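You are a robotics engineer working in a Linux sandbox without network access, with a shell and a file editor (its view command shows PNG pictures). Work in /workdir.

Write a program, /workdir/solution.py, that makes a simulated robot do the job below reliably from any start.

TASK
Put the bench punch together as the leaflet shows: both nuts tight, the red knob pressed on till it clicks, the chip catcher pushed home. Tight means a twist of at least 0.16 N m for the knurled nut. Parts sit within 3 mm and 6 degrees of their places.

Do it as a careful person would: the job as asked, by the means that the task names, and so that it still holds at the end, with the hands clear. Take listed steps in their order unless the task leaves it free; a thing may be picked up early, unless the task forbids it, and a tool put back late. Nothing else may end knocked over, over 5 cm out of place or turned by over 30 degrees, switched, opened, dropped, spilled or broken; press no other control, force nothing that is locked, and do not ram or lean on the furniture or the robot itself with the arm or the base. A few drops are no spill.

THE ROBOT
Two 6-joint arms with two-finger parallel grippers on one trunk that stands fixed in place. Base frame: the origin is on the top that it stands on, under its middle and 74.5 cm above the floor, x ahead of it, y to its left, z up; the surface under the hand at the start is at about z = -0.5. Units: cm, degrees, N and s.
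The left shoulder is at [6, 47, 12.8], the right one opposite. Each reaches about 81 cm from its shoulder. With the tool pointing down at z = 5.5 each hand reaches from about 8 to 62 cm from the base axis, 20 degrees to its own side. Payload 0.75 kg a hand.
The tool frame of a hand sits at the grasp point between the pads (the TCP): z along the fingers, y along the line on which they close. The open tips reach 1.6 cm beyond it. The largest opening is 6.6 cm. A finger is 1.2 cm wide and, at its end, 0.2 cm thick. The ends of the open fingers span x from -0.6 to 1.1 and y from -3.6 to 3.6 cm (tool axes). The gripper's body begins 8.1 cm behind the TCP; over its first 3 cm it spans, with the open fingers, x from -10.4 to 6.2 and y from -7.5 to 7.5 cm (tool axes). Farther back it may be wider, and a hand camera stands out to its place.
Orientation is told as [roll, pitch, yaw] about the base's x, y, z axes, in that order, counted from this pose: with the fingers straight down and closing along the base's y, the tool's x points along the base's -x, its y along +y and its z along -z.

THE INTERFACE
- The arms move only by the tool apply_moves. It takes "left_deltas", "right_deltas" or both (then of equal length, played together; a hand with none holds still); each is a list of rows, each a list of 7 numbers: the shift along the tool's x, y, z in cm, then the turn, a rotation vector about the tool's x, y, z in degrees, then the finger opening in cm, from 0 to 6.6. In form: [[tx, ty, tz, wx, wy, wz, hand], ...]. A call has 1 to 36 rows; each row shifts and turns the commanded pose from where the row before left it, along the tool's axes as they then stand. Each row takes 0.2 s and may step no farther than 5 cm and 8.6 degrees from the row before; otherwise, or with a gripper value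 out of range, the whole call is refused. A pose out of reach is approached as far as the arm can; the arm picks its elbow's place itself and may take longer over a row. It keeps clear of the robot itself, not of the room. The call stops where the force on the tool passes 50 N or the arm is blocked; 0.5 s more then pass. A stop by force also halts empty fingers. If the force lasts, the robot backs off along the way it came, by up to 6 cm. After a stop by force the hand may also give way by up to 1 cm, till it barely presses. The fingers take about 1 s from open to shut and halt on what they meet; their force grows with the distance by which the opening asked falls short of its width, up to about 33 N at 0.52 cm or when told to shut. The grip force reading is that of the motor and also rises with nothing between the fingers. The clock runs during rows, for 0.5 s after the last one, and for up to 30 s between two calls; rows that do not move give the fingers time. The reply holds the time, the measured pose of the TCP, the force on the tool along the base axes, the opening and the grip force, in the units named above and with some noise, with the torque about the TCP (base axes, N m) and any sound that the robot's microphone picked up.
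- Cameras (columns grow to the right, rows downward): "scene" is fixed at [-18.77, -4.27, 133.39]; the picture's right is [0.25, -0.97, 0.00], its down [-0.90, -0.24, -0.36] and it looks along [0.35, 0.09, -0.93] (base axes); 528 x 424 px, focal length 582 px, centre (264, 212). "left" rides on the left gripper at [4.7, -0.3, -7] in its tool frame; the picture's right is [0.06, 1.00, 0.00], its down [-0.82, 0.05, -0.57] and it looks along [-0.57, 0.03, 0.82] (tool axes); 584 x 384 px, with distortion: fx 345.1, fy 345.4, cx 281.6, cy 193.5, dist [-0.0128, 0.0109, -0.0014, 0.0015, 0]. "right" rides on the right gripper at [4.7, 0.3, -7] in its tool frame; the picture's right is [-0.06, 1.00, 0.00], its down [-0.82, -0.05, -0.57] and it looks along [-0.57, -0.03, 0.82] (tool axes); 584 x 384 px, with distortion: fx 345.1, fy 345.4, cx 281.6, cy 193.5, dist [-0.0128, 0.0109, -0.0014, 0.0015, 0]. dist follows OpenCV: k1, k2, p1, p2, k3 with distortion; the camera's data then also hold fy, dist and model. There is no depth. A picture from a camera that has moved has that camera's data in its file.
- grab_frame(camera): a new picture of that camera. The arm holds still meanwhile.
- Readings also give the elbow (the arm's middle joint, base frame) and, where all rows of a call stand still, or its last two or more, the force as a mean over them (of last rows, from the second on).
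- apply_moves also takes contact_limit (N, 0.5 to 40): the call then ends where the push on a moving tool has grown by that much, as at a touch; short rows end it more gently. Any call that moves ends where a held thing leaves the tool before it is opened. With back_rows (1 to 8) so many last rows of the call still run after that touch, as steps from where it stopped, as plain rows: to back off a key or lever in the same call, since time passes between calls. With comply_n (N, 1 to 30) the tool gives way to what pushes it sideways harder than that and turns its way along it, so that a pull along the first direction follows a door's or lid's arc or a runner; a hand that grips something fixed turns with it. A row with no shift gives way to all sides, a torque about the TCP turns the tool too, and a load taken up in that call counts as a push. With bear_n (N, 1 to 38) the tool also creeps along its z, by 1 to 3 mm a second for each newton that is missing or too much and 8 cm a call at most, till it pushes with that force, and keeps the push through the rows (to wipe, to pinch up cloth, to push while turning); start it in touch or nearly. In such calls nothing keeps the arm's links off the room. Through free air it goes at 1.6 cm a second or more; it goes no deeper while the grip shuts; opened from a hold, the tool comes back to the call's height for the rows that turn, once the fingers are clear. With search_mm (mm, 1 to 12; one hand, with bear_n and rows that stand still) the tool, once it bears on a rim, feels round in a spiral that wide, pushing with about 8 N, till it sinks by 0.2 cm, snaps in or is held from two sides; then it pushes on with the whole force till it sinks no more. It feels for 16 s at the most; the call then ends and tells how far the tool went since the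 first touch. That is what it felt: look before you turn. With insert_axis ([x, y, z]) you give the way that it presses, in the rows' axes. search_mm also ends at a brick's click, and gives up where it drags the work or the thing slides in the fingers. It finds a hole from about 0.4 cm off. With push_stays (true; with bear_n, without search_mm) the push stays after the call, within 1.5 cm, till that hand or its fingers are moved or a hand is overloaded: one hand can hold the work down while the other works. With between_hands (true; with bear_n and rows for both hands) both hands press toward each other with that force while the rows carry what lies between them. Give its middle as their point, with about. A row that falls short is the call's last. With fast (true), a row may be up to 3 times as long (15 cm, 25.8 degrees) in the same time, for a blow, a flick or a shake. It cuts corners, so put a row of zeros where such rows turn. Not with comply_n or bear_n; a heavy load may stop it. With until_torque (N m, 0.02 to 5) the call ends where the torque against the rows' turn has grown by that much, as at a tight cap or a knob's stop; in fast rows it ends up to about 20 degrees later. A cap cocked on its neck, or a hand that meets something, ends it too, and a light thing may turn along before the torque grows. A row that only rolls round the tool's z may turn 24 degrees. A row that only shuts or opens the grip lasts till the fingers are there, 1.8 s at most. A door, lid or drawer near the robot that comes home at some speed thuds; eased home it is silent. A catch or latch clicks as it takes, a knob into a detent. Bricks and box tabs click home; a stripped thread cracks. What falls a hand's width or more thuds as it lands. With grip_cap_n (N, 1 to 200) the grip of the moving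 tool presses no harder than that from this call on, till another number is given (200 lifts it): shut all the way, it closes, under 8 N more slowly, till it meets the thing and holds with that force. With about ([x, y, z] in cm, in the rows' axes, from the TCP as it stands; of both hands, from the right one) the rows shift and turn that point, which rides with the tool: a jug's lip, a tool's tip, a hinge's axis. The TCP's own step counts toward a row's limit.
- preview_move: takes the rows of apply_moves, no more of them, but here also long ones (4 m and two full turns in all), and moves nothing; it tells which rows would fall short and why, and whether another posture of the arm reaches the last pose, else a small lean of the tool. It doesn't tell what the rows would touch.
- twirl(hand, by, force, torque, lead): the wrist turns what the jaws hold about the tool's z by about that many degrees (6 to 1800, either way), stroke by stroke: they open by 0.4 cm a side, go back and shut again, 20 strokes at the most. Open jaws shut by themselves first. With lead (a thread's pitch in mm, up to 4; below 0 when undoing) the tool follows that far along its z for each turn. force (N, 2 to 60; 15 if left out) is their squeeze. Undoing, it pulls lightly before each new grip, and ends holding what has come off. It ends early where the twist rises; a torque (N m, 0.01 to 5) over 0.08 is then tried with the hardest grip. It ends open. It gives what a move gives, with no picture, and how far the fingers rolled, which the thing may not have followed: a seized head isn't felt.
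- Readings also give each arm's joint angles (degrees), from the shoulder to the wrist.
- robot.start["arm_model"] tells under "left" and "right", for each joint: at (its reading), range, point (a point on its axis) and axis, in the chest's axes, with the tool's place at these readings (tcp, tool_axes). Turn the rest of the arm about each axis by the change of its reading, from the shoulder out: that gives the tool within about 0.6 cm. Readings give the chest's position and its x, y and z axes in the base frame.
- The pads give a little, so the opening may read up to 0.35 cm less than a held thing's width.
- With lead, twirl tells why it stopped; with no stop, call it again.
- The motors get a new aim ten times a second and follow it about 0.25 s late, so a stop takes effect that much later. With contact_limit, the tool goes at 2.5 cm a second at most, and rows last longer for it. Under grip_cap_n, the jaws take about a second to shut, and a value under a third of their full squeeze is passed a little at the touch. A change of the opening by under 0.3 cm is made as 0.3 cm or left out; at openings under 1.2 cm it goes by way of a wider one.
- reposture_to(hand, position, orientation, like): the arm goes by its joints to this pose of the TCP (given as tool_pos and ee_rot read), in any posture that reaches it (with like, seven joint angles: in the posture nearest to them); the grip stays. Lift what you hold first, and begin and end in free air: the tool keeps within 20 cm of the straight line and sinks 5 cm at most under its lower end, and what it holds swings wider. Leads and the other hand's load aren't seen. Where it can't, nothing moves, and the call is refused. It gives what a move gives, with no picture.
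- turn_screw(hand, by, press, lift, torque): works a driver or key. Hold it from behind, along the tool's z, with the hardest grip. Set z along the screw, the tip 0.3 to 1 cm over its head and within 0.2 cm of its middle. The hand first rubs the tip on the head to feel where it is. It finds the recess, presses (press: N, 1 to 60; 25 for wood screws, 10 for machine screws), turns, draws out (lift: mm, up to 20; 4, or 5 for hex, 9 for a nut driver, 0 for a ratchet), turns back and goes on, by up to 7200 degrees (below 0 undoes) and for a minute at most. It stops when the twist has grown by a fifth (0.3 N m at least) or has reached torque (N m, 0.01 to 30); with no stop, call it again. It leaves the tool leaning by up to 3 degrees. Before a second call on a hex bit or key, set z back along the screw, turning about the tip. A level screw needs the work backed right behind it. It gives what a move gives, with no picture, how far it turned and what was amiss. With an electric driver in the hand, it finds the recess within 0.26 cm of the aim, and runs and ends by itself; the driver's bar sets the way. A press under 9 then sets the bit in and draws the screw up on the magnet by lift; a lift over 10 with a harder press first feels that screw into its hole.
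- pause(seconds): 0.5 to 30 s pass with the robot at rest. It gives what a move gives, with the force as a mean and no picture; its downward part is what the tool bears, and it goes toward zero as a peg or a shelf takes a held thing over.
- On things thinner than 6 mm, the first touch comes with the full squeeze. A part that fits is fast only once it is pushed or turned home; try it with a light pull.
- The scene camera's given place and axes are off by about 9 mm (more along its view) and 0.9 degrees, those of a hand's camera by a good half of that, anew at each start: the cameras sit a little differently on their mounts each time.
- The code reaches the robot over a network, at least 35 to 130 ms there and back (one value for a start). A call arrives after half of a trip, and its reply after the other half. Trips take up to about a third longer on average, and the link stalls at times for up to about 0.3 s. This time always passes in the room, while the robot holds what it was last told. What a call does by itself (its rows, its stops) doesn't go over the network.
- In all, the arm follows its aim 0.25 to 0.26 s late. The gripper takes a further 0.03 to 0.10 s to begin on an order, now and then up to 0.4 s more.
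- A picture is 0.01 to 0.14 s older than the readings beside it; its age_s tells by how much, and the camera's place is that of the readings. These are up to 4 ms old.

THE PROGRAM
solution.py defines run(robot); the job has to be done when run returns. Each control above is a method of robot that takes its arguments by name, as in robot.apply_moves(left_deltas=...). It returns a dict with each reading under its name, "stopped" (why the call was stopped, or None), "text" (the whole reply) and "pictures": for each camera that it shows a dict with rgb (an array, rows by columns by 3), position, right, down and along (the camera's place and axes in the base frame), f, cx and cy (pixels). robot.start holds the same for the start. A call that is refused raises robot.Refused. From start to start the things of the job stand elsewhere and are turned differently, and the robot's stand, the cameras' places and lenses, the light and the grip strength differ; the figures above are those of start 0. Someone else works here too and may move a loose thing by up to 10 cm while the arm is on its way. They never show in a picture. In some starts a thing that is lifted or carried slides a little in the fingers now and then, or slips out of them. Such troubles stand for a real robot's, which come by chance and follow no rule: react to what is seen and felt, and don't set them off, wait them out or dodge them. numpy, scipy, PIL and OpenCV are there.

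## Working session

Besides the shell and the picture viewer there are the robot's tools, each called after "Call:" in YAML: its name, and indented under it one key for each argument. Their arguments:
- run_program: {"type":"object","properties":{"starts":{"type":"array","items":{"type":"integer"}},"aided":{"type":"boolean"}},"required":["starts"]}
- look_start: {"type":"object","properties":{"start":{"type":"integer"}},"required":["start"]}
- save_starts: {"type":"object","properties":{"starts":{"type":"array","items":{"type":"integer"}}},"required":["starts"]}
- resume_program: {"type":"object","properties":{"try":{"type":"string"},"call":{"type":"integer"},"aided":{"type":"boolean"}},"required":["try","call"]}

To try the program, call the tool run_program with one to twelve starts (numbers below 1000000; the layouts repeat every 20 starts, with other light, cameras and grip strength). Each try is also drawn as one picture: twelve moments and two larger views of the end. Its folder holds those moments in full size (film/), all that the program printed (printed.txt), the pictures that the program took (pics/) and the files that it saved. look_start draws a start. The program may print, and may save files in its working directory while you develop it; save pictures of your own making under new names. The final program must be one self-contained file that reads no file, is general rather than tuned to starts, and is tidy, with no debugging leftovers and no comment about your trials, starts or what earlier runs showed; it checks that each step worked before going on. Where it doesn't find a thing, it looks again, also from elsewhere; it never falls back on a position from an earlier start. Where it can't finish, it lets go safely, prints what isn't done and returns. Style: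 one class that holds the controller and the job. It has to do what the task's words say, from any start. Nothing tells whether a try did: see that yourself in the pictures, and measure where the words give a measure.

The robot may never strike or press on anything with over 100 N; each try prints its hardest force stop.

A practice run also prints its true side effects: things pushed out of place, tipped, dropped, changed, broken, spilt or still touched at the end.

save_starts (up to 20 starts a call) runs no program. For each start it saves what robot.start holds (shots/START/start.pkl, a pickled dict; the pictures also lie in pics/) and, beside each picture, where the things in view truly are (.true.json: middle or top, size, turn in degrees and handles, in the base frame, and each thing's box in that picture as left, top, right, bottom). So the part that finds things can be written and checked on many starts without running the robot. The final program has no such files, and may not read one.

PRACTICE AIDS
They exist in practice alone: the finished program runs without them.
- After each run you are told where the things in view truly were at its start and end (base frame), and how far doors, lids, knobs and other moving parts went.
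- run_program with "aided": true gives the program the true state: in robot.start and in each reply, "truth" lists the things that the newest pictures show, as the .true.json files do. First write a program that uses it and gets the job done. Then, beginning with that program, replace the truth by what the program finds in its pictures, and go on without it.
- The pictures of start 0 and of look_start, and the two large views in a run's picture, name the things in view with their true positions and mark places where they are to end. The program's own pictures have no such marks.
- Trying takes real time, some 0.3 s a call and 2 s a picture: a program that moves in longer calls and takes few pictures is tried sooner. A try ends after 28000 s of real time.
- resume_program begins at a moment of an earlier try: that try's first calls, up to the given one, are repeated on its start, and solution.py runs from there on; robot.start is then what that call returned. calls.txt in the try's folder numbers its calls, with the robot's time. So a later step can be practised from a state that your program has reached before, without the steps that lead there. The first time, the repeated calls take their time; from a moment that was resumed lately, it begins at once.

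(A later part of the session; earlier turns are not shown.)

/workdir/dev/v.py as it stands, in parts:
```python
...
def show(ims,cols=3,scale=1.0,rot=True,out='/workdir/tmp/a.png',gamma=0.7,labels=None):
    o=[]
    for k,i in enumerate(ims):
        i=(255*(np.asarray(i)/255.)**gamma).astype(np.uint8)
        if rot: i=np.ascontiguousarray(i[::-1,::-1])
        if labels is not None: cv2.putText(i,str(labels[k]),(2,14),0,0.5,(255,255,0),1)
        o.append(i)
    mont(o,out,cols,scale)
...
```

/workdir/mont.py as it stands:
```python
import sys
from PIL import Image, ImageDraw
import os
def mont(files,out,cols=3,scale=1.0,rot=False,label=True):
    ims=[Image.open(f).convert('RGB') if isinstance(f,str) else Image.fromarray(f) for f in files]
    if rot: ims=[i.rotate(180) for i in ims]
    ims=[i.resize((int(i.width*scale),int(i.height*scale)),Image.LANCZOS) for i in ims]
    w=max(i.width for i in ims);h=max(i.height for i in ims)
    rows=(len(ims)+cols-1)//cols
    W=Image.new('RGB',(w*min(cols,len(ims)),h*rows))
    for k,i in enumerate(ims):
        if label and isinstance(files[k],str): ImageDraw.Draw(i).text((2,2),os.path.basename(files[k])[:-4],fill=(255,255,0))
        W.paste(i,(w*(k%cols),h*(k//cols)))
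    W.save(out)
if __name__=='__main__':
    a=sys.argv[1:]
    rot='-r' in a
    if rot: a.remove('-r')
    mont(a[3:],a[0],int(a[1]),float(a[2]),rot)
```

Call:
run_program:
  starts: [183,186,187,193,194,196,197,199,200,208,209,210]

```text
start 183: the program ran to its end; ended at 1969 s after 1019 calls; force stops 0; side effects: none; picture: runs/063_start183/film.png
truly, at the start (base frame, cm): bench punch base middle [30.8, -0.8, 5.1], turned -15.0 degrees; chip catcher middle [26.0, 31.4, 0.8], turned 39.0 degrees; guide block middle [48.6, 29.2, 0.7], turned -124.0 degrees; press bar middle [36.1, 24.5, 2.0], turned -92.0 degrees; die bush middle [24.0, -35.7, 0.8], turned 128.0 degrees; punch spring middle [37.5, -20.4, 1.1], turned -145.0 degrees; cutter pin middle [41.4, -34.4, 2.3], turned 114.0 degrees; die bush middle [32.7, -23.1, 0.8], turned -25.0 degrees; punch spring middle [36.3, -29.0, 1.1], turned 148.0 degrees; cutter pin middle [23.5, -20.7, 2.3], turned 88.0 degrees; knurled nut middle [20.0, -26.2, 0.6], turned 142.0 degrees; knurled nut middle [18.0, -34.8, 0.3], turned 52.0 degrees; palm knob middle [22.6, 14.3, 1.3], turned -18.0 degrees; punch bar board middle [33.9, 24.6, 0.0], turned -92.0 degrees; punch parts board middle [32.3, -28.4, 0.9], turned -91.0 degrees; punch leaflet middle [57.9, -4.5, 12.4], turned -91.0 degrees
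truly, at the end (base frame, cm): bench punch base middle [29.6, -3.1, 5.1], turned -19.0 degrees; chip catcher middle [28.9, -5.3, 0.7], turned -19.0 degrees; guide block middle [29.6, -3.1, 4.6], turned -19.0 degrees; press bar middle [29.7, -3.1, 9.6], turned -19.0 degrees; die bush middle [33.4, -4.4, 2.6], turned 171.0 degrees; punch spring middle [25.9, -1.7, 6.3], turned -124.0 degrees; cutter pin middle [33.4, -4.4, 6.2], turned 158.0 degrees; die bush middle [25.9, -1.8, 2.6], turned 3.0 degrees; punch spring middle [33.4, -4.4, 6.3], turned 161.0 degrees; cutter pin middle [25.9, -1.8, 6.2], turned 95.0 degrees; knurled nut middle [20.0, 0.2, 10.6], turned 139.0 degrees; knurled nut middle [39.3, -6.4, 10.6], turned 97.0 degrees; palm knob middle [29.7, -3.1, 11.2], turned -6.0 degrees; punch parts board middle [32.3, -28.4, 0.9], turned -91.0 degrees; punch bar board middle [34.0, 24.5, 0.0], turned -92.0 degrees
The bench punch is together.

start 186: the program ran to its end; ended at 1793 s after 893 calls; force stops 0; side effects: none; picture: runs/063_start186/film.png
truly, at the start (base frame, cm): bench punch base middle [33.1, -3.2, 5.6], turned -32.0 degrees; chip catcher middle [24.8, 35.5, 1.3], turned -84.0 degrees; guide block middle [45.0, 28.2, 2.3], turned 91.0 degrees; press bar middle [36.4, 22.6, 2.5], turned -91.0 degrees; die bush middle [40.9, -29.5, 1.3], turned 3.0 degrees; punch spring middle [30.5, -28.3, 1.7], turned -172.0 degrees; cutter pin middle [22.5, -23.6, 2.8], turned 139.0 degrees; die bush middle [32.2, -35.6, 1.3], turned -64.0 degrees; punch spring middle [38.3, -36.0, 1.7], turned 44.0 degrees; cutter pin middle [32.3, -22.7, 2.8], turned -150.0 degrees; knurled nut middle [27.1, -22.7, 1.2], turned -34.0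 degrees; knurled nut middle [20.8, -33.8, 0.7], turned -174.0 degrees; palm knob middle [24.6, 23.0, 1.8], turned 128.0 degrees; punch bar board middle [34.2, 22.6, 0.6], turned -91.0 degrees; punch parts board middle [35.2, -29.2, 1.5], turned -91.0 degrees; punch leaflet middle [60.2, -12.0, 12.9], turned -91.0 degrees
truly, at the end (base frame, cm): bench punch base middle [33.0, -3.3, 5.6], turned -31.0 degrees; chip catcher middle [31.8, -5.2, 1.2], turned -31.0 degrees; guide block middle [33.0, -3.3, 5.2], turned -31.0 degrees; press bar middle [33.0, -3.3, 10.2], turned -31.0 degrees; punch spring middle [29.6, -1.3, 6.9], turned -157.0 degrees; punch spring middle [36.4, -5.3, 6.9], turned 87.0 degrees; knurled nut middle [24.3, 2.1, 11.1], turned -13.0 degrees; knurled nut middle [41.7, -8.6, 11.1], turned -156.0 degrees; palm knob middle [33.0, -3.3, 11.7], turned 128.0 degrees; punch parts board middle [35.2, -29.2, 1.5], turned -91.0 degrees; punch bar board middle [34.2, 22.6, 0.6], turned -91.0 degrees
The bench punch is together.

start 187: the program ran to its end; ended at 2138 s after 952 calls; force stops 0; side effects: none; picture: runs/063_start187/film.png
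truly, at the start (base frame, cm): bench punch base middle [29.4, 2.9, 5.3], turned -177.0 degrees; chip catcher middle [20.5, 38.1, 1.1], turned -122.0 degrees; guide block middle [41.4, 30.8, 2.1], turned -89.0 degrees; press bar middle [33.8, 30.6, 2.2], turned -89.0 degrees; die bush middle [23.8, -26.4, 1.0], turned 137.0 degrees; punch spring middle [21.1, -18.5, 1.4], turned -30.0 degrees; cutter pin middle [36.1, -19.6, 2.5], turned 167.0 degrees; die bush middle [34.9, -24.9, 1.0], turned 172.0 degrees; punch spring middle [36.9, -28.7, 1.4], turned 153.0 degrees; cutter pin middle [42.5, -26.5, 2.5], turned 79.0 degrees; knurled nut middle [25.3, -14.6, 0.9], turned -120.0 degrees; knurled nut middle [36.7, -14.1, 0.9], turned 77.0 degrees; palm knob middle [21.9, 20.5, 1.5], turned 65.0 degrees; punch parts board middle [34.5, -21.7, 1.2], turned -88.0 degrees; punch bar board middle [31.6, 30.6, 0.3], turned -89.0 degrees; punch leaflet middle [58.9, 9.8, 12.6], turned -85.0 degrees
truly, at the end (base frame, cm): bench punch base middle [29.1, 2.8, 5.3], turned -173.0 degrees; chip catcher middle [28.8, 5.1, 0.9], turned -173.0 degrees; guide block middle [29.1, 2.8, 4.9], turned 7.0 degrees; press bar middle [29.2, 2.8, 9.9], turned 7.0 degrees; die bush middle [25.1, 2.4, 2.8], turned -170.0 degrees; punch spring middle [33.0, 3.2, 6.6], turned -24.0 degrees; cutter pin middle [33.0, 3.3, 6.5], turned -160.0 degrees; die bush middle [33.0, 3.3, 2.8], turned -106.0 degrees; punch spring middle [25.1, 2.4, 6.6], turned -159.0 degrees; cutter pin middle [25.1, 2.3, 6.5], turned 116.0 degrees; knurled nut middle [39.2, 4.0, 10.8], turned 3.0 degrees; knurled nut middle [19.0, 1.6, 10.8], turned 106.0 degrees; palm knob middle [29.2, 2.8, 11.4], turned 58.0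 degrees; punch bar board middle [31.6, 30.6, 0.3], turned -89.0 degrees; punch parts board middle [34.5, -21.7, 1.2], turned -88.0 degrees
The bench punch is together.

start 193: the program ran to its end; ended at 1831 s after 830 calls; force stops 0; side effects: none; picture: runs/063_start193/film.png
truly, at the start (base frame, cm): bench punch base middle [27.7, -5.5, 5.8], turned 92.0 degrees; chip catcher middle [19.3, 28.8, 1.5], turned 172.0 degrees; guide block middle [37.9, 35.2, 2.1], turned -94.0 degrees; press bar middle [30.9, 24.4, 2.6], turned -81.0 degrees; die bush middle [43.7, -22.2, 1.4], turned -175.0 degrees; punch spring middle [43.4, -30.6, 1.8], turned -49.0 degrees; cutter pin middle [29.8, -33.5, 2.9], turned 151.0 degrees; die bush middle [28.2, -38.5, 1.4], turned -81.0 degrees; punch spring middle [23.3, -29.1, 1.8], turned -6.0 degrees; cutter pin middle [37.2, -22.9, 2.9], turned -47.0 degrees; knurled nut middle [28.8, -29.2, 1.3], turned -34.0 degrees; knurled nut middle [41.8, -37.5, 1.3], turned -73.0 degrees; palm knob middle [22.1, 19.0, 1.9], turned -159.0 degrees; punch parts board middle [36.5, -30.2, 1.6], turned -83.0 degrees; punch bar board middle [28.7, 24.1, 0.7], turned -81.0 degrees; punch leaflet middle [59.7, -4.2, 13.0], turned -84.0 degrees
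truly, at the end (base frame, cm): bench punch base middle [27.6, -5.5, 5.8], turned 92.0 degrees; chip catcher middle [29.9, -5.5, 1.4], turned 92.0 degrees; guide block middle [27.6, -5.4, 5.3], turned 92.0 degrees; press bar middle [27.6, -5.5, 10.3], turned -88.0 degrees; knurled nut middle [28.0, -15.7, 11.2], turned -14.0 degrees; knurled nut middle [27.3, 4.7, 11.2], turned 13.0 degrees; palm knob middle [27.6, -5.5, 11.8], turned -158.0 degrees; punch parts board middle [36.5, -30.2, 1.6], turned -83.0 degrees; punch bar board middle [28.7, 24.1, 0.7], turned -81.0 degrees
The bench punch is together.

start 194: the program ran to its end; ended at 1899 s after 865 calls; force stops 0; side effects: none; picture: runs/063_start194/film.png
truly, at the start (base frame, cm): bench punch base middle [29.5, -5.0, 5.1], turned 8.0 degrees; chip catcher middle [17.2, 32.5, 0.8], turned -79.0 degrees; guide block middle [38.6, 16.1, 1.8], turned 80.0 degrees; press bar middle [31.3, 22.2, 1.9], turned -90.0 degrees; die bush middle [20.5, -37.3, 0.7], turned -39.0 degrees; punch spring middle [31.0, -22.2, 1.1], turned -66.0 degrees; cutter pin middle [36.0, -29.6, 2.2], turned 103.0 degrees; die bush middle [34.5, -37.6, 0.7], turned -122.0 degrees; punch spring middle [30.4, -35.2, 1.1], turned 164.0 degrees; cutter pin middle [37.0, -23.1, 2.2], turned 95.0 degrees; knurled nut middle [21.3, -23.9, 0.6], turned 132.0 degrees; knurled nut middle [16.6, -31.4, 0.6], turned -112.0 degrees; punch bar board middle [29.1, 22.2, 0.0], turned -90.0 degrees; punch leaflet middle [53.8, -6.0, 12.4], turned -90.0 degrees; punch parts board middle [28.7, -30.2, 0.9], turned -90.0 degrees
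truly, at the end (base frame, cm): bench punch base middle [27.2, -7.1, 5.1], turned 2.0 degrees; chip catcher middle [27.3, -9.3, 0.7], turned 2.0 degrees; guide block middle [27.3, -7.0, 4.6], turned -178.0 degrees; press bar middle [27.2, -7.0, 9.6], turned -178.0 degrees; die bush middle [31.2, -7.0, 2.5], turned 26.0 degrees; punch spring middle [23.4, -7.2, 6.3], turned -47.0 degrees; cutter pin middle [31.3, -6.8, 6.2], turned 137.0 degrees; die bush middle [23.2, -7.1, 2.5], turned -45.0 degrees; punch spring middle [31.3, -6.9, 6.3], turned -174.0 degrees; cutter pin middle [23.3, -7.2, 6.2], turned 127.0 degrees; knurled nut middle [17.0, -7.4, 10.6], turned 155.0 degrees; knurled nut middle [37.4, -6.7, 10.6], turned -121.0 degrees; palm knob middle [27.2, -7.0, 11.1], turned 64.0 degrees; punch parts board middle [28.7, -30.2, 0.9], turned -90.0 degrees; punch bar board middle [29.1, 22.3, 0.0], turned -90.0 degrees
The bench punch is together.

start 196: the program ran to its end; ended at 1731 s after 1659 calls; force stops 0; side effects: none; picture: runs/063_start196/film.png
truly, at the start (base frame, cm): bench punch base middle [26.9, -5.8, 5.0], turned 15.0 degrees; chip catcher middle [18.2, 31.9, 0.8], turned -84.0 degrees; guide block middle [39.0, 22.4, 1.8], turned -91.0 degrees; press bar middle [31.4, 22.5, 1.9], turned -91.0 degrees; die bush middle [35.4, -23.3, 0.7], turned -49.0 degrees; punch spring middle [15.2, -29.9, 1.1], turned -43.0 degrees; cutter pin middle [23.2, -33.6, 2.2], turned 136.0 degrees; die bush middle [22.9, -22.3, 0.7], turned 95.0 degrees; punch spring middle [30.8, -23.1, 1.1], turned 146.0 degrees; cutter pin middle [33.3, -32.6, 2.2], turned 33.0 degrees; knurled nut middle [16.5, -25.4, 0.6], turned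 40.0 degrees; knurled nut middle [17.8, -36.9, 0.6], turned -108.0 degrees; palm knob middle [21.2, 13.9, 1.2], turned -75.0 degrees; punch parts board middle [28.5, -29.8, 0.9], turned -92.0 degrees; punch bar board middle [29.2, 22.6, 0.0], turned -91.0 degrees; punch leaflet middle [54.9, -8.2, 12.3], turned -94.0 degrees
truly, at the end (base frame, cm): bench punch base middle [26.8, -6.1, 5.0], turned 17.0 degrees; chip catcher middle [27.5, -8.3, 0.7], turned 17.0 degrees; guide block middle [26.7, -6.1, 4.6], turned 17.0 degrees; press bar middle [26.7, -6.2, 9.6], turned -163.0 degrees; die bush middle [30.6, -4.9, 2.5], turned -32.0 degrees; punch spring middle [30.6, -5.0, 6.3], turned -40.0 degrees; cutter pin middle [30.6, -5.0, 6.2], turned 139.0 degrees; die bush middle [23.0, -7.2, 2.5], turned 140.0 degrees; punch spring middle [22.9, -7.3, 6.3], turned 164.0 degrees; cutter pin middle [22.9, -7.2, 6.2], turned 64.0 degrees; knurled nut middle [17.0, -9.1, 10.5], turned 60.0 degrees; knurled nut middle [36.6, -3.2, 10.5], turned -89.0 degrees; palm knob middle [26.7, -6.2, 11.1], turned -72.0 degrees; punch parts board middle [28.5, -29.8, 0.9], turned -92.0 degrees; punch bar board middle [29.2, 22.6, 0.0], turned -91.0 degrees
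The bench punch is together.

start 197: the program ran to its end; ended at 1829 s after 846 calls; force stops 0; side effects: none; picture: runs/063_start197/film.png
truly, at the start (base frame, cm): bench punch base middle [26.0, -9.0, 5.2], turned -8.0 degrees; chip catcher middle [24.9, 33.6, 1.0], turned -7.0 degrees; guide block middle [45.7, 25.4, 2.0], turned -94.0 degrees; press bar middle [38.1, 25.9, 2.1], turned -94.0 degrees; die bush middle [26.4, -22.1, 1.0], turned -166.0 degrees; punch spring middle [34.5, -23.8, 1.3], turned -96.0 degrees; cutter pin middle [37.7, -34.8, 2.4], turned 127.0 degrees; die bush middle [35.4, -20.3, 0.9], turned 128.0 degrees; punch spring middle [29.2, -18.5, 1.3], turned -39.0 degrees; cutter pin middle [38.7, -27.8, 2.4], turned -150.0 degrees; knurled nut middle [32.1, -34.8, 0.8], turned 147.0 degrees; knurled nut middle [16.4, -20.7, 0.5], turned 81.0 degrees; palm knob middle [31.0, 17.8, 1.4], turned 8.0 degrees; punch bar board middle [35.9, 26.1, 0.2], turned -94.0 degrees; punch parts board middle [30.7, -27.0, 1.1], turned -96.0 degrees; punch leaflet middle [58.8, -7.9, 12.5], turned -96.0 degrees
truly, at the end (base frame, cm): bench punch base middle [25.7, -9.7, 5.2], turned -9.0 degrees; chip catcher middle [25.4, -12.0, 0.8], turned -9.0 degrees; guide block middle [25.8, -9.6, 4.8], turned 171.0 degrees; press bar middle [25.7, -9.7, 9.8], turned 171.0 degrees; die bush middle [21.7, -9.1, 2.7], turned -78.0 degrees; punch spring middle [29.7, -10.2, 6.5], turned -85.0 degrees; cutter pin middle [21.9, -9.0, 6.4], turned 178.0 degrees; die bush middle [29.6, -10.3, 2.7], turned 156.0 degrees; punch spring middle [21.9, -9.1, 6.5], turned -17.0 degrees; cutter pin middle [29.7, -10.2, 6.4], turned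 -125.0 degrees; knurled nut middle [35.8, -11.3, 10.7], turned 167.0 degrees; knurled nut middle [15.7, -8.1, 10.7], turned 166.0 degrees; palm knob middle [25.7, -9.7, 11.3], turned -16.0 degrees; punch parts board middle [30.7, -27.0, 1.1], turned -96.0 degrees; punch bar board middle [35.9, 26.1, 0.2], turned -94.0 degrees
The bench punch is together.

start 199: the program ran to its end; ended at 1858 s after 919 calls; force stops 0; side effects: none; picture: runs/063_start199/film.png
truly, at the start (base frame, cm): bench punch base middle [31.7, 3.6, 5.3], turned 154.0 degrees; chip catcher middle [28.0, 41.5, 1.0], turned 113.0 degrees; guide block middle [47.9, 41.0, 1.8], turned 72.0 degrees; press bar middle [38.4, 33.5, 2.2], turned -95.0 degrees; die bush middle [27.3, -22.3, 1.0], turned 151.0 degrees; punch spring middle [32.1, -11.7, 1.3], turned -54.0 degrees; cutter pin middle [38.6, -27.1, 2.5], turned -104.0 degrees; die bush middle [32.3, -23.2, 1.0], turned 172.0 degrees; punch spring middle [42.0, -11.4, 1.3], turned -129.0 degrees; cutter pin middle [41.9, -17.7, 2.5], turned 92.0 degrees; knurled nut middle [23.3, -9.7, 0.8], turned 41.0 degrees; knurled nut middle [19.8, -20.0, 0.8], turned -65.0 degrees; palm knob middle [25.3, 23.9, 1.5], turned 5.0 degrees; punch parts board middle [32.5, -18.5, 1.1], turned -96.0 degrees; punch bar board middle [36.2, 33.7, 0.2], turned -95.0 degrees; punch leaflet middle [60.6, 0.7, 12.6], turned -93.0 degrees
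truly, at the end (base frame, cm): bench punch base middle [30.4, 2.0, 5.3], turned 143.0 degrees; chip catcher middle [31.8, 3.8, 0.9], turned 143.0 degrees; guide block middle [30.4, 1.9, 4.8], turned -37.0 degrees; press bar middle [30.4, 2.0, 9.9], turned -37.0 degrees; die bush middle [33.6, -0.5, 2.8], turned -148.0 degrees; punch spring middle [33.5, -0.5, 6.5], turned -46.0 degrees; cutter pin middle [33.5, -0.4, 6.5], turned -81.0 degrees; die bush middle [27.3, 4.3, 2.8], turned -139.0 degrees; punch spring middle [27.1, 4.4, 6.5], turned -99.0 degrees; cutter pin middle [27.2, 4.4, 6.5], turned 127.0 degrees; knurled nut middle [38.6, -4.1, 10.8], turned -52.0 degrees; knurled nut middle [22.2, 8.0, 10.8], turned -32.0 degrees; palm knob middle [30.4, 2.0, 11.4], turned -17.0 degrees; punch bar board middle [36.2, 33.7, 0.2], turned -95.0 degrees; punch parts board middle [32.5, -18.5, 1.1], turned -96.0 degrees
The bench punch is together.

start 200: the program ran to its end; ended at 1761 s after 819 calls; force stops 0; side effects: none; picture: runs/063_start200/film.png
truly, at the start (base frame, cm): bench punch base middle [31.2, 5.2, 5.4], turned 178.0 degrees; chip catcher middle [26.9, 46.1, 1.2], turned -37.0 degrees; guide block middle [45.5, 35.6, 2.2], turned -88.0 degrees; press bar middle [37.9, 35.2, 2.3], turned -88.0 degrees; die bush middle [22.0, -19.5, 1.1], turned -13.0 degrees; punch spring middle [41.4, -25.4, 1.5], turned -176.0 degrees; cutter pin middle [24.7, -24.1, 2.6], turned -132.0 degrees; die bush middle [35.0, -19.0, 1.2], turned 79.0 degrees; punch spring middle [43.8, -9.1, 0.7], turned 133.0 degrees; cutter pin middle [40.6, -20.7, 2.6], turned 80.0 degrees; knurled nut middle [22.7, -9.1, 0.2], turned -113.0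 degrees; knurled nut middle [32.0, -11.0, 0.5], turned 63.0 degrees; palm knob middle [26.6, 29.7, 1.6], turned 29.0 degrees; punch parts board middle [35.2, -20.6, 1.3], turned -92.0 degrees; punch bar board middle [35.7, 35.1, 0.4], turned -88.0 degrees; punch leaflet middle [62.3, 17.1, 12.7], turned -92.0 degrees
truly, at the end (base frame, cm): bench punch base middle [30.9, 6.1, 5.4], turned -179.0 degrees; chip catcher middle [30.9, 8.3, 1.1], turned -179.0 degrees; guide block middle [31.0, 6.1, 5.0], turned 1.0 degrees; press bar middle [31.0, 6.1, 10.0], turned 1.0 degrees; die bush middle [27.0, 6.0, 2.9], turned 3.0 degrees; punch spring middle [34.9, 6.1, 6.7], turned -148.0 degrees; cutter pin middle [27.0, 6.1, 6.6], turned -131.0 degrees; die bush middle [35.0, 6.2, 2.9], turned 158.0 degrees; punch spring middle [26.9, 6.0, 6.7], turned 164.0 degrees; cutter pin middle [34.9, 6.2, 6.6], turned 93.0 degrees; knurled nut middle [41.1, 6.2, 10.9], turned -15.0 degrees; knurled nut middle [20.7, 5.9, 10.9], turned 90.0 degrees; palm knob middle [31.0, 6.1, 11.5], turned 16.0 degrees; punch bar board middle [35.7, 35.1, 0.4], turned -88.0 degrees; punch parts board middle [35.2, -20.6, 1.3], turned -92.0 degrees
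The bench punch is together.

start 208: the program ran to its end; ended at 1895 s after 994 calls; force stops 0; side effects: none; picture: runs/063_start208/film.png
truly, at the start (base frame, cm): bench punch base middle [22.8, -3.9, 5.3], turned 36.0 degrees; chip catcher middle [19.4, 30.6, 1.0], turned -149.0 degrees; guide block middle [39.8, 30.2, 1.8], turned -107.0 degrees; press bar middle [30.3, 23.1, 2.2], turned -97.0 degrees; die bush middle [16.0, -24.1, 1.0], turned -97.0 degrees; punch spring middle [25.7, -24.9, 1.3], turned -97.0 degrees; cutter pin middle [24.3, -21.1, 2.5], turned 31.0 degrees; die bush middle [19.8, -35.3, 1.0], turned -160.0 degrees; punch spring middle [27.6, -29.3, 1.3], turned -79.0 degrees; cutter pin middle [29.6, -39.7, 1.7], turned -14.0 degrees; knurled nut middle [12.1, -20.0, 0.8], turned -46.0 degrees; knurled nut middle [8.9, -31.3, 0.8], turned 24.0 degrees; palm knob middle [17.1, 14.3, 1.5], turned 58.0 degrees; punch leaflet middle [49.5, -6.6, 12.6], turned -97.0 degrees; punch bar board middle [28.1, 23.3, 0.2], turned -97.0 degrees; punch parts board middle [21.8, -28.0, 1.1], turned -97.0 degrees
truly, at the end (base frame, cm): bench punch base middle [22.9, -4.1, 5.3], turned 35.0 degrees; chip catcher middle [24.2, -5.9, 0.9], turned 35.0 degrees; guide block middle [23.0, -4.1, 4.8], turned 35.0 degrees; press bar middle [23.0, -4.1, 9.8], turned -145.0 degrees; die bush middle [26.0, -1.8, 2.8], turned -33.0 degrees; punch spring middle [19.8, -6.4, 6.5], turned -135.0 degrees; cutter pin middle [19.7, -6.4, 6.4], turned 39.0 degrees; die bush middle [19.6, -6.3, 2.8], turned -78.0 degrees; punch spring middle [26.2, -1.8, 6.5], turned -9.0 degrees; cutter pin middle [26.3, -1.8, 6.4], turned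 87.0 degrees; knurled nut middle [14.6, -10.0, 10.8], turned -22.0 degrees; knurled nut middle [31.2, 1.9, 10.8], turned -19.0 degrees; palm knob middle [23.0, -4.1, 11.4], turned 64.0 degrees; punch parts board middle [21.8, -28.0, 1.1], turned -97.0 degrees; punch bar board middle [28.1, 23.3, 0.2], turned -97.0 degrees
The bench punch is together.

start 209: the program ran to its end; ended at 1759 s after 919 calls; force stops 0; side effects: none; picture: runs/063_start209/film.png
truly, at the start (base frame, cm): bench punch base middle [33.1, -1.0, 5.0], turned -180.0 degrees; chip catcher middle [23.9, 27.3, 0.8], turned 91.0 degrees; guide block middle [42.0, 26.5, 1.8], turned -87.0 degrees; press bar middle [34.4, 26.2, 1.9], turned -87.0 degrees; die bush middle [25.0, -34.7, 0.7], turned -153.0 degrees; punch spring middle [29.7, -15.9, -0.1], turned -179.0 degrees; cutter pin middle [29.5, -22.7, 2.2], turned -9.0 degrees; die bush middle [35.0, -19.3, 0.7], turned 87.0 degrees; punch spring middle [38.0, -26.2, 1.1], turned 137.0 degrees; cutter pin middle [40.0, -10.0, 1.4], turned 53.0 degrees; knurled nut middle [20.1, -21.8, 0.1], turned -28.0 degrees; knurled nut middle [21.6, -28.0, 0.6], turned 82.0 degrees; palm knob middle [21.4, 13.9, 1.2], turned -8.0 degrees; punch parts board middle [34.5, -26.3, 0.9], turned -87.0 degrees; punch bar board middle [32.2, 26.1, 0.0], turned -87.0 degrees; punch leaflet middle [59.2, -2.5, 12.3], turned -86.0 degrees
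truly, at the end (base frame, cm): bench punch base middle [31.6, -3.0, 5.0], turned 165.0 degrees; chip catcher middle [32.2, -0.8, 0.6], turned 165.0 degrees; guide block middle [31.6, -3.0, 4.6], turned 165.0 degrees; press bar middle [31.6, -3.1, 9.6], turned 165.0 degrees; die bush middle [27.7, -1.9, 2.5], turned -109.0 degrees; punch spring middle [35.6, -4.0, 6.3], turned 27.0 degrees; cutter pin middle [35.5, -4.0, 6.2], turned 6.0 degrees; die bush middle [35.4, -4.1, 2.5], turned 116.0 degrees; punch spring middle [27.7, -2.0, 6.3], turned 167.0 degrees; cutter pin middle [27.8, -2.0, 6.2], turned -53.0 degrees; knurled nut middle [21.7, -0.4, 10.5], turned -124.0 degrees; knurled nut middle [41.4, -5.6, 10.5], turned 97.0 degrees; palm knob middle [31.6, -3.1, 11.1], turned -6.0 degrees; punch parts board middle [34.7, -26.0, 0.9], turned -88.0 degrees; punch bar board middle [32.2, 26.1, 0.0], turned -87.0 degrees
The bench punch is together.

start 210: the program ran to its end; ended at 1794 s after 840 calls; force stops 0; side effects: none; picture: runs/063_start210/film.png
truly, at the start (base frame, cm): bench punch base middle [31.6, -4.4, 5.7], turned -15.0 degrees; chip catcher middle [21.1, 31.7, 1.4], turned -85.0 degrees; guide block middle [48.1, 31.4, 1.3], turned 64.0 degrees; press bar middle [36.2, 24.7, 2.6], turned -88.0 degrees; die bush middle [29.5, -15.8, 0.6], turned -115.0 degrees; punch spring middle [43.8, -19.9, 1.7], turned -142.0 degrees; cutter pin middle [23.8, -23.9, 2.9], turned 132.0 degrees; die bush middle [38.1, -29.0, 1.4], turned 14.0 degrees; punch spring middle [20.1, -29.8, 0.5], turned -88.0 degrees; cutter pin middle [45.3, -35.1, 2.9], turned 152.0 degrees; knurled nut middle [21.4, -34.8, 0.7], turned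 -24.0 degrees; knurled nut middle [26.7, -31.6, 1.2], turned -88.0 degrees; palm knob middle [24.2, 14.7, 1.9], turned 3.0 degrees; punch bar board middle [34.0, 24.6, 0.6], turned -88.0 degrees; punch parts board middle [35.6, -27.8, 1.5], turned -88.0 degrees; punch leaflet middle [61.1, -4.1, 13.0], turned -89.0 degrees
truly, at the end (base frame, cm): bench punch base middle [31.6, -4.5, 5.7], turned -15.0 degrees; chip catcher middle [31.0, -6.9, 1.3], turned -12.0 degrees; guide block middle [31.6, -4.4, 5.2], turned 165.0 degrees; press bar middle [31.7, -4.5, 10.3], turned -15.0 degrees; die bush middle [35.4, -5.4, 3.2], turned -172.0 degrees; punch spring middle [35.5, -5.3, 6.9], turned 62.0 degrees; cutter pin middle [35.5, -5.4, 6.9], turned -163.0 degrees; knurled nut middle [41.5, -7.0, 11.2], turned 9.0 degrees; knurled nut middle [21.7, -1.9, 11.2], turned -38.0 degrees; palm knob middle [31.7, -4.5, 11.8], turned 6.0 degrees; punch parts board middle [35.6, -27.8, 1.5], turned -88.0 degrees; punch bar board middle [33.8, 24.6, 0.6], turned -88.0 degrees
The bench punch is together.
```

```bash
cd /workdir; cmp solution.py tmp/final_063.py; ls runs/063_start210; cat dev/t_fin.py dev/t_pics.py; for d in runs/063_*; do echo $d $(ls $d/pics/*.png | wc -l) $(grep -c preview $d/calls.txt); done; tail -50 runs/063_start210/calls.txt | awk '{printf "%s %s %s; ",$1,$2,substr($4,1,4)}'
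```

```text
calls.txt
film
film.png
pics
printed.txt
solution.py
"""helpers for runs of the final build (no log)"""
from v import *
import json,dbg
G=src();globals().update(G);dbg._S['echo']=True
def begin(k):
    A=PunchAssembler(Still(pickle.load(open(f'/workdir/shots/{k}/start.pkl','rb'))))
    for h in A.hands: A.calibrate_mount(h)
    return A
def pic(A,run,n,width):
    f=glob.glob(f'/workdir/runs/{run}/pics/{n:03d}_*.png')[0];p=json.load(open(f[:-3]+'json'));p['rgb']=cv2.imread(f)[:,:,::-1]
    h=A.hands['right' in f];v=make_view(p);v.hand=h;v.read=inverse(h.chain,camera_pose(p)@h.told_mount);v.load=None;mask_fingers(v,h.finger_mount,width);return v
from v import *
run=sys.argv[1];ns=list(map(int,sys.argv[4:]))
show([cv2.imread(glob.glob(f'/workdir/runs/{run}/pics/{n:03d}_*.png')[0])[:,:,::-1] for n in ns],int(sys.argv[2]),float(sys.argv[3]),labels=ns,gamma=0.6)
runs/063_start183 175 121
runs/063_start186 167 28
runs/063_start187 200 22
runs/063_start193 174 12
runs/063_start194 165 20
runs/063_start196 173 860
runs/063_start197 172 18
runs/063_start199 175 1
runs/063_start200 171 5
runs/063_start208 185 130
runs/063_start209 169 113
runs/063_start210 170 19
791 1681.4 appl; 792 1684.1 appl; 793 1684.2 grab; 794 1694.8 appl; 795 1697.8 appl; 796 1697.9 grab; 797 1701.6 appl; 798 1709.4 appl; 799 1710.8 appl; 800 1712.5 appl; 801 1714.3 appl; 802 1716.1 appl; 803 1718.2 appl; 804 1720.0 appl; 805 1721.4 appl; 806 1723.2 appl; 807 1724.9 appl; 808 1726.7 appl; 809 1729.3 appl; 810 1730.8 appl; 811 1732.8 appl; 812 1734.6 appl; 813 1736.3 appl; 814 1738.1 appl; 815 1739.9 appl; 816 1741.7 appl; 817 1743.5 appl; 818 1745.2 appl; 819 1747.0 appl; 820 1748.8 appl; 821 1750.5 appl; 822 1752.3 appl; 823 1754.1 appl; 824 1755.8 appl; 825 1757.6 appl; 826 1759.4 appl; 827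 1761.2 appl; 828 1762.9 appl; 829 1764.7 appl; 830 1767.9 appl; 831 1769.0 appl; 832 1771.2 appl; 833 1776.7 appl; 834 1778.5 appl; 835 1778.6 grab; 836 1781.7 appl; 837 1781.7 grab; 838 1786.8 appl; 839 1786.8 grab; 840 1794.4 appl; 
```

View /workdir/runs/063_start210/film.png

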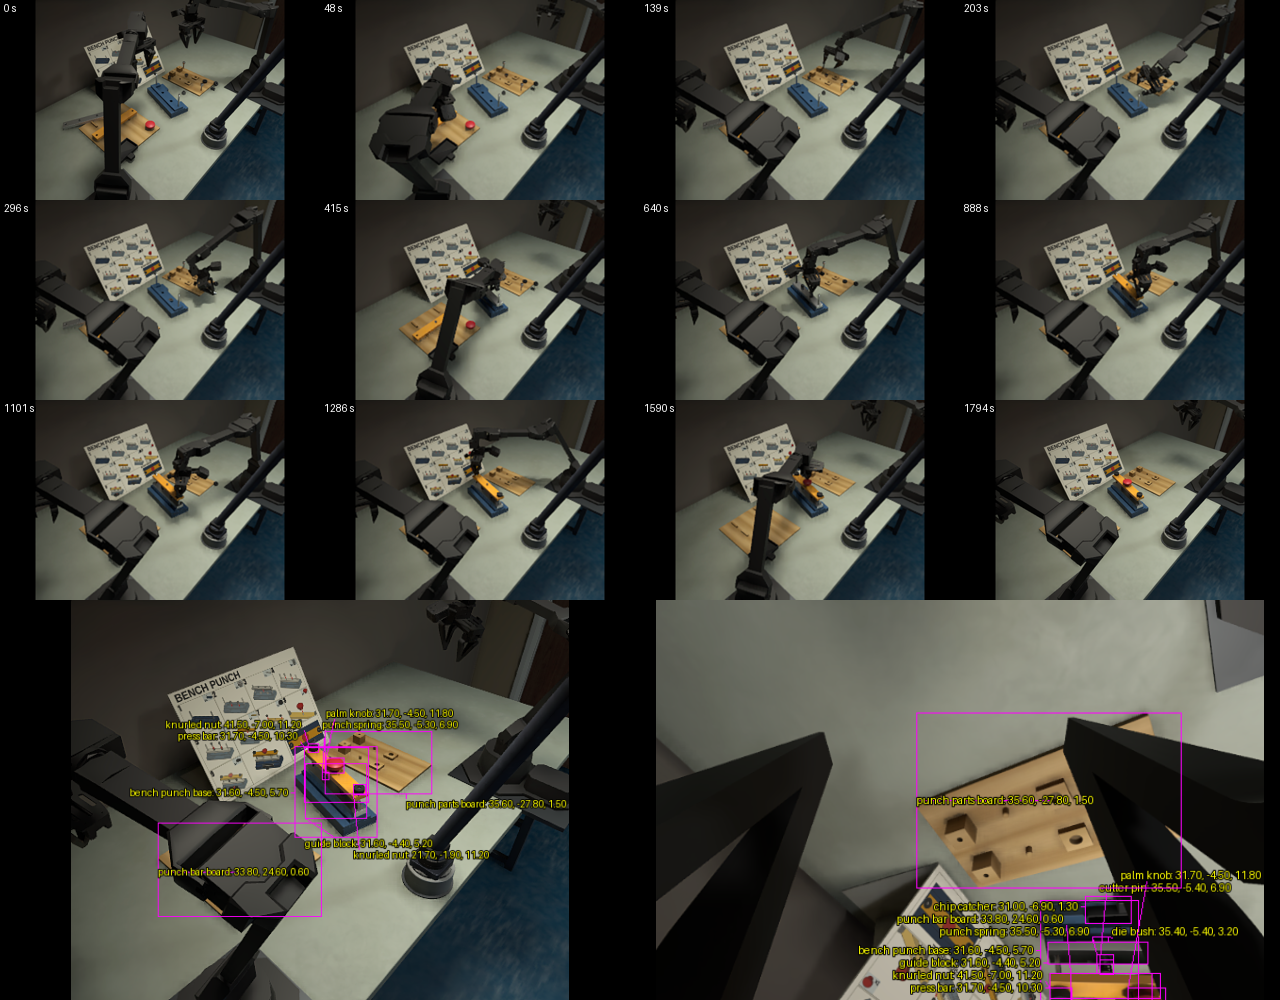

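```bash
cd /workdir/dev && cat > t_end.py <<'E'
from v import *
import os
ims=[];lab=[]
for d in sorted(glob.glob(f'/workdir/runs/{sys.argv[1]}_*')):
    F=sorted(glob.glob(d+'/pics/*.png'),key=lambda f:int(os.path.basename(f).split('_')[0]))
    ims.append(cv2.imread(F[-int(sys.argv[2])])[:,:,::-1]);lab.append(d[-3:])
show(ims,3,0.9,labels=lab,gamma=0.55)
E
python3 t_end.py 063 2
```

```text
(no output)
```

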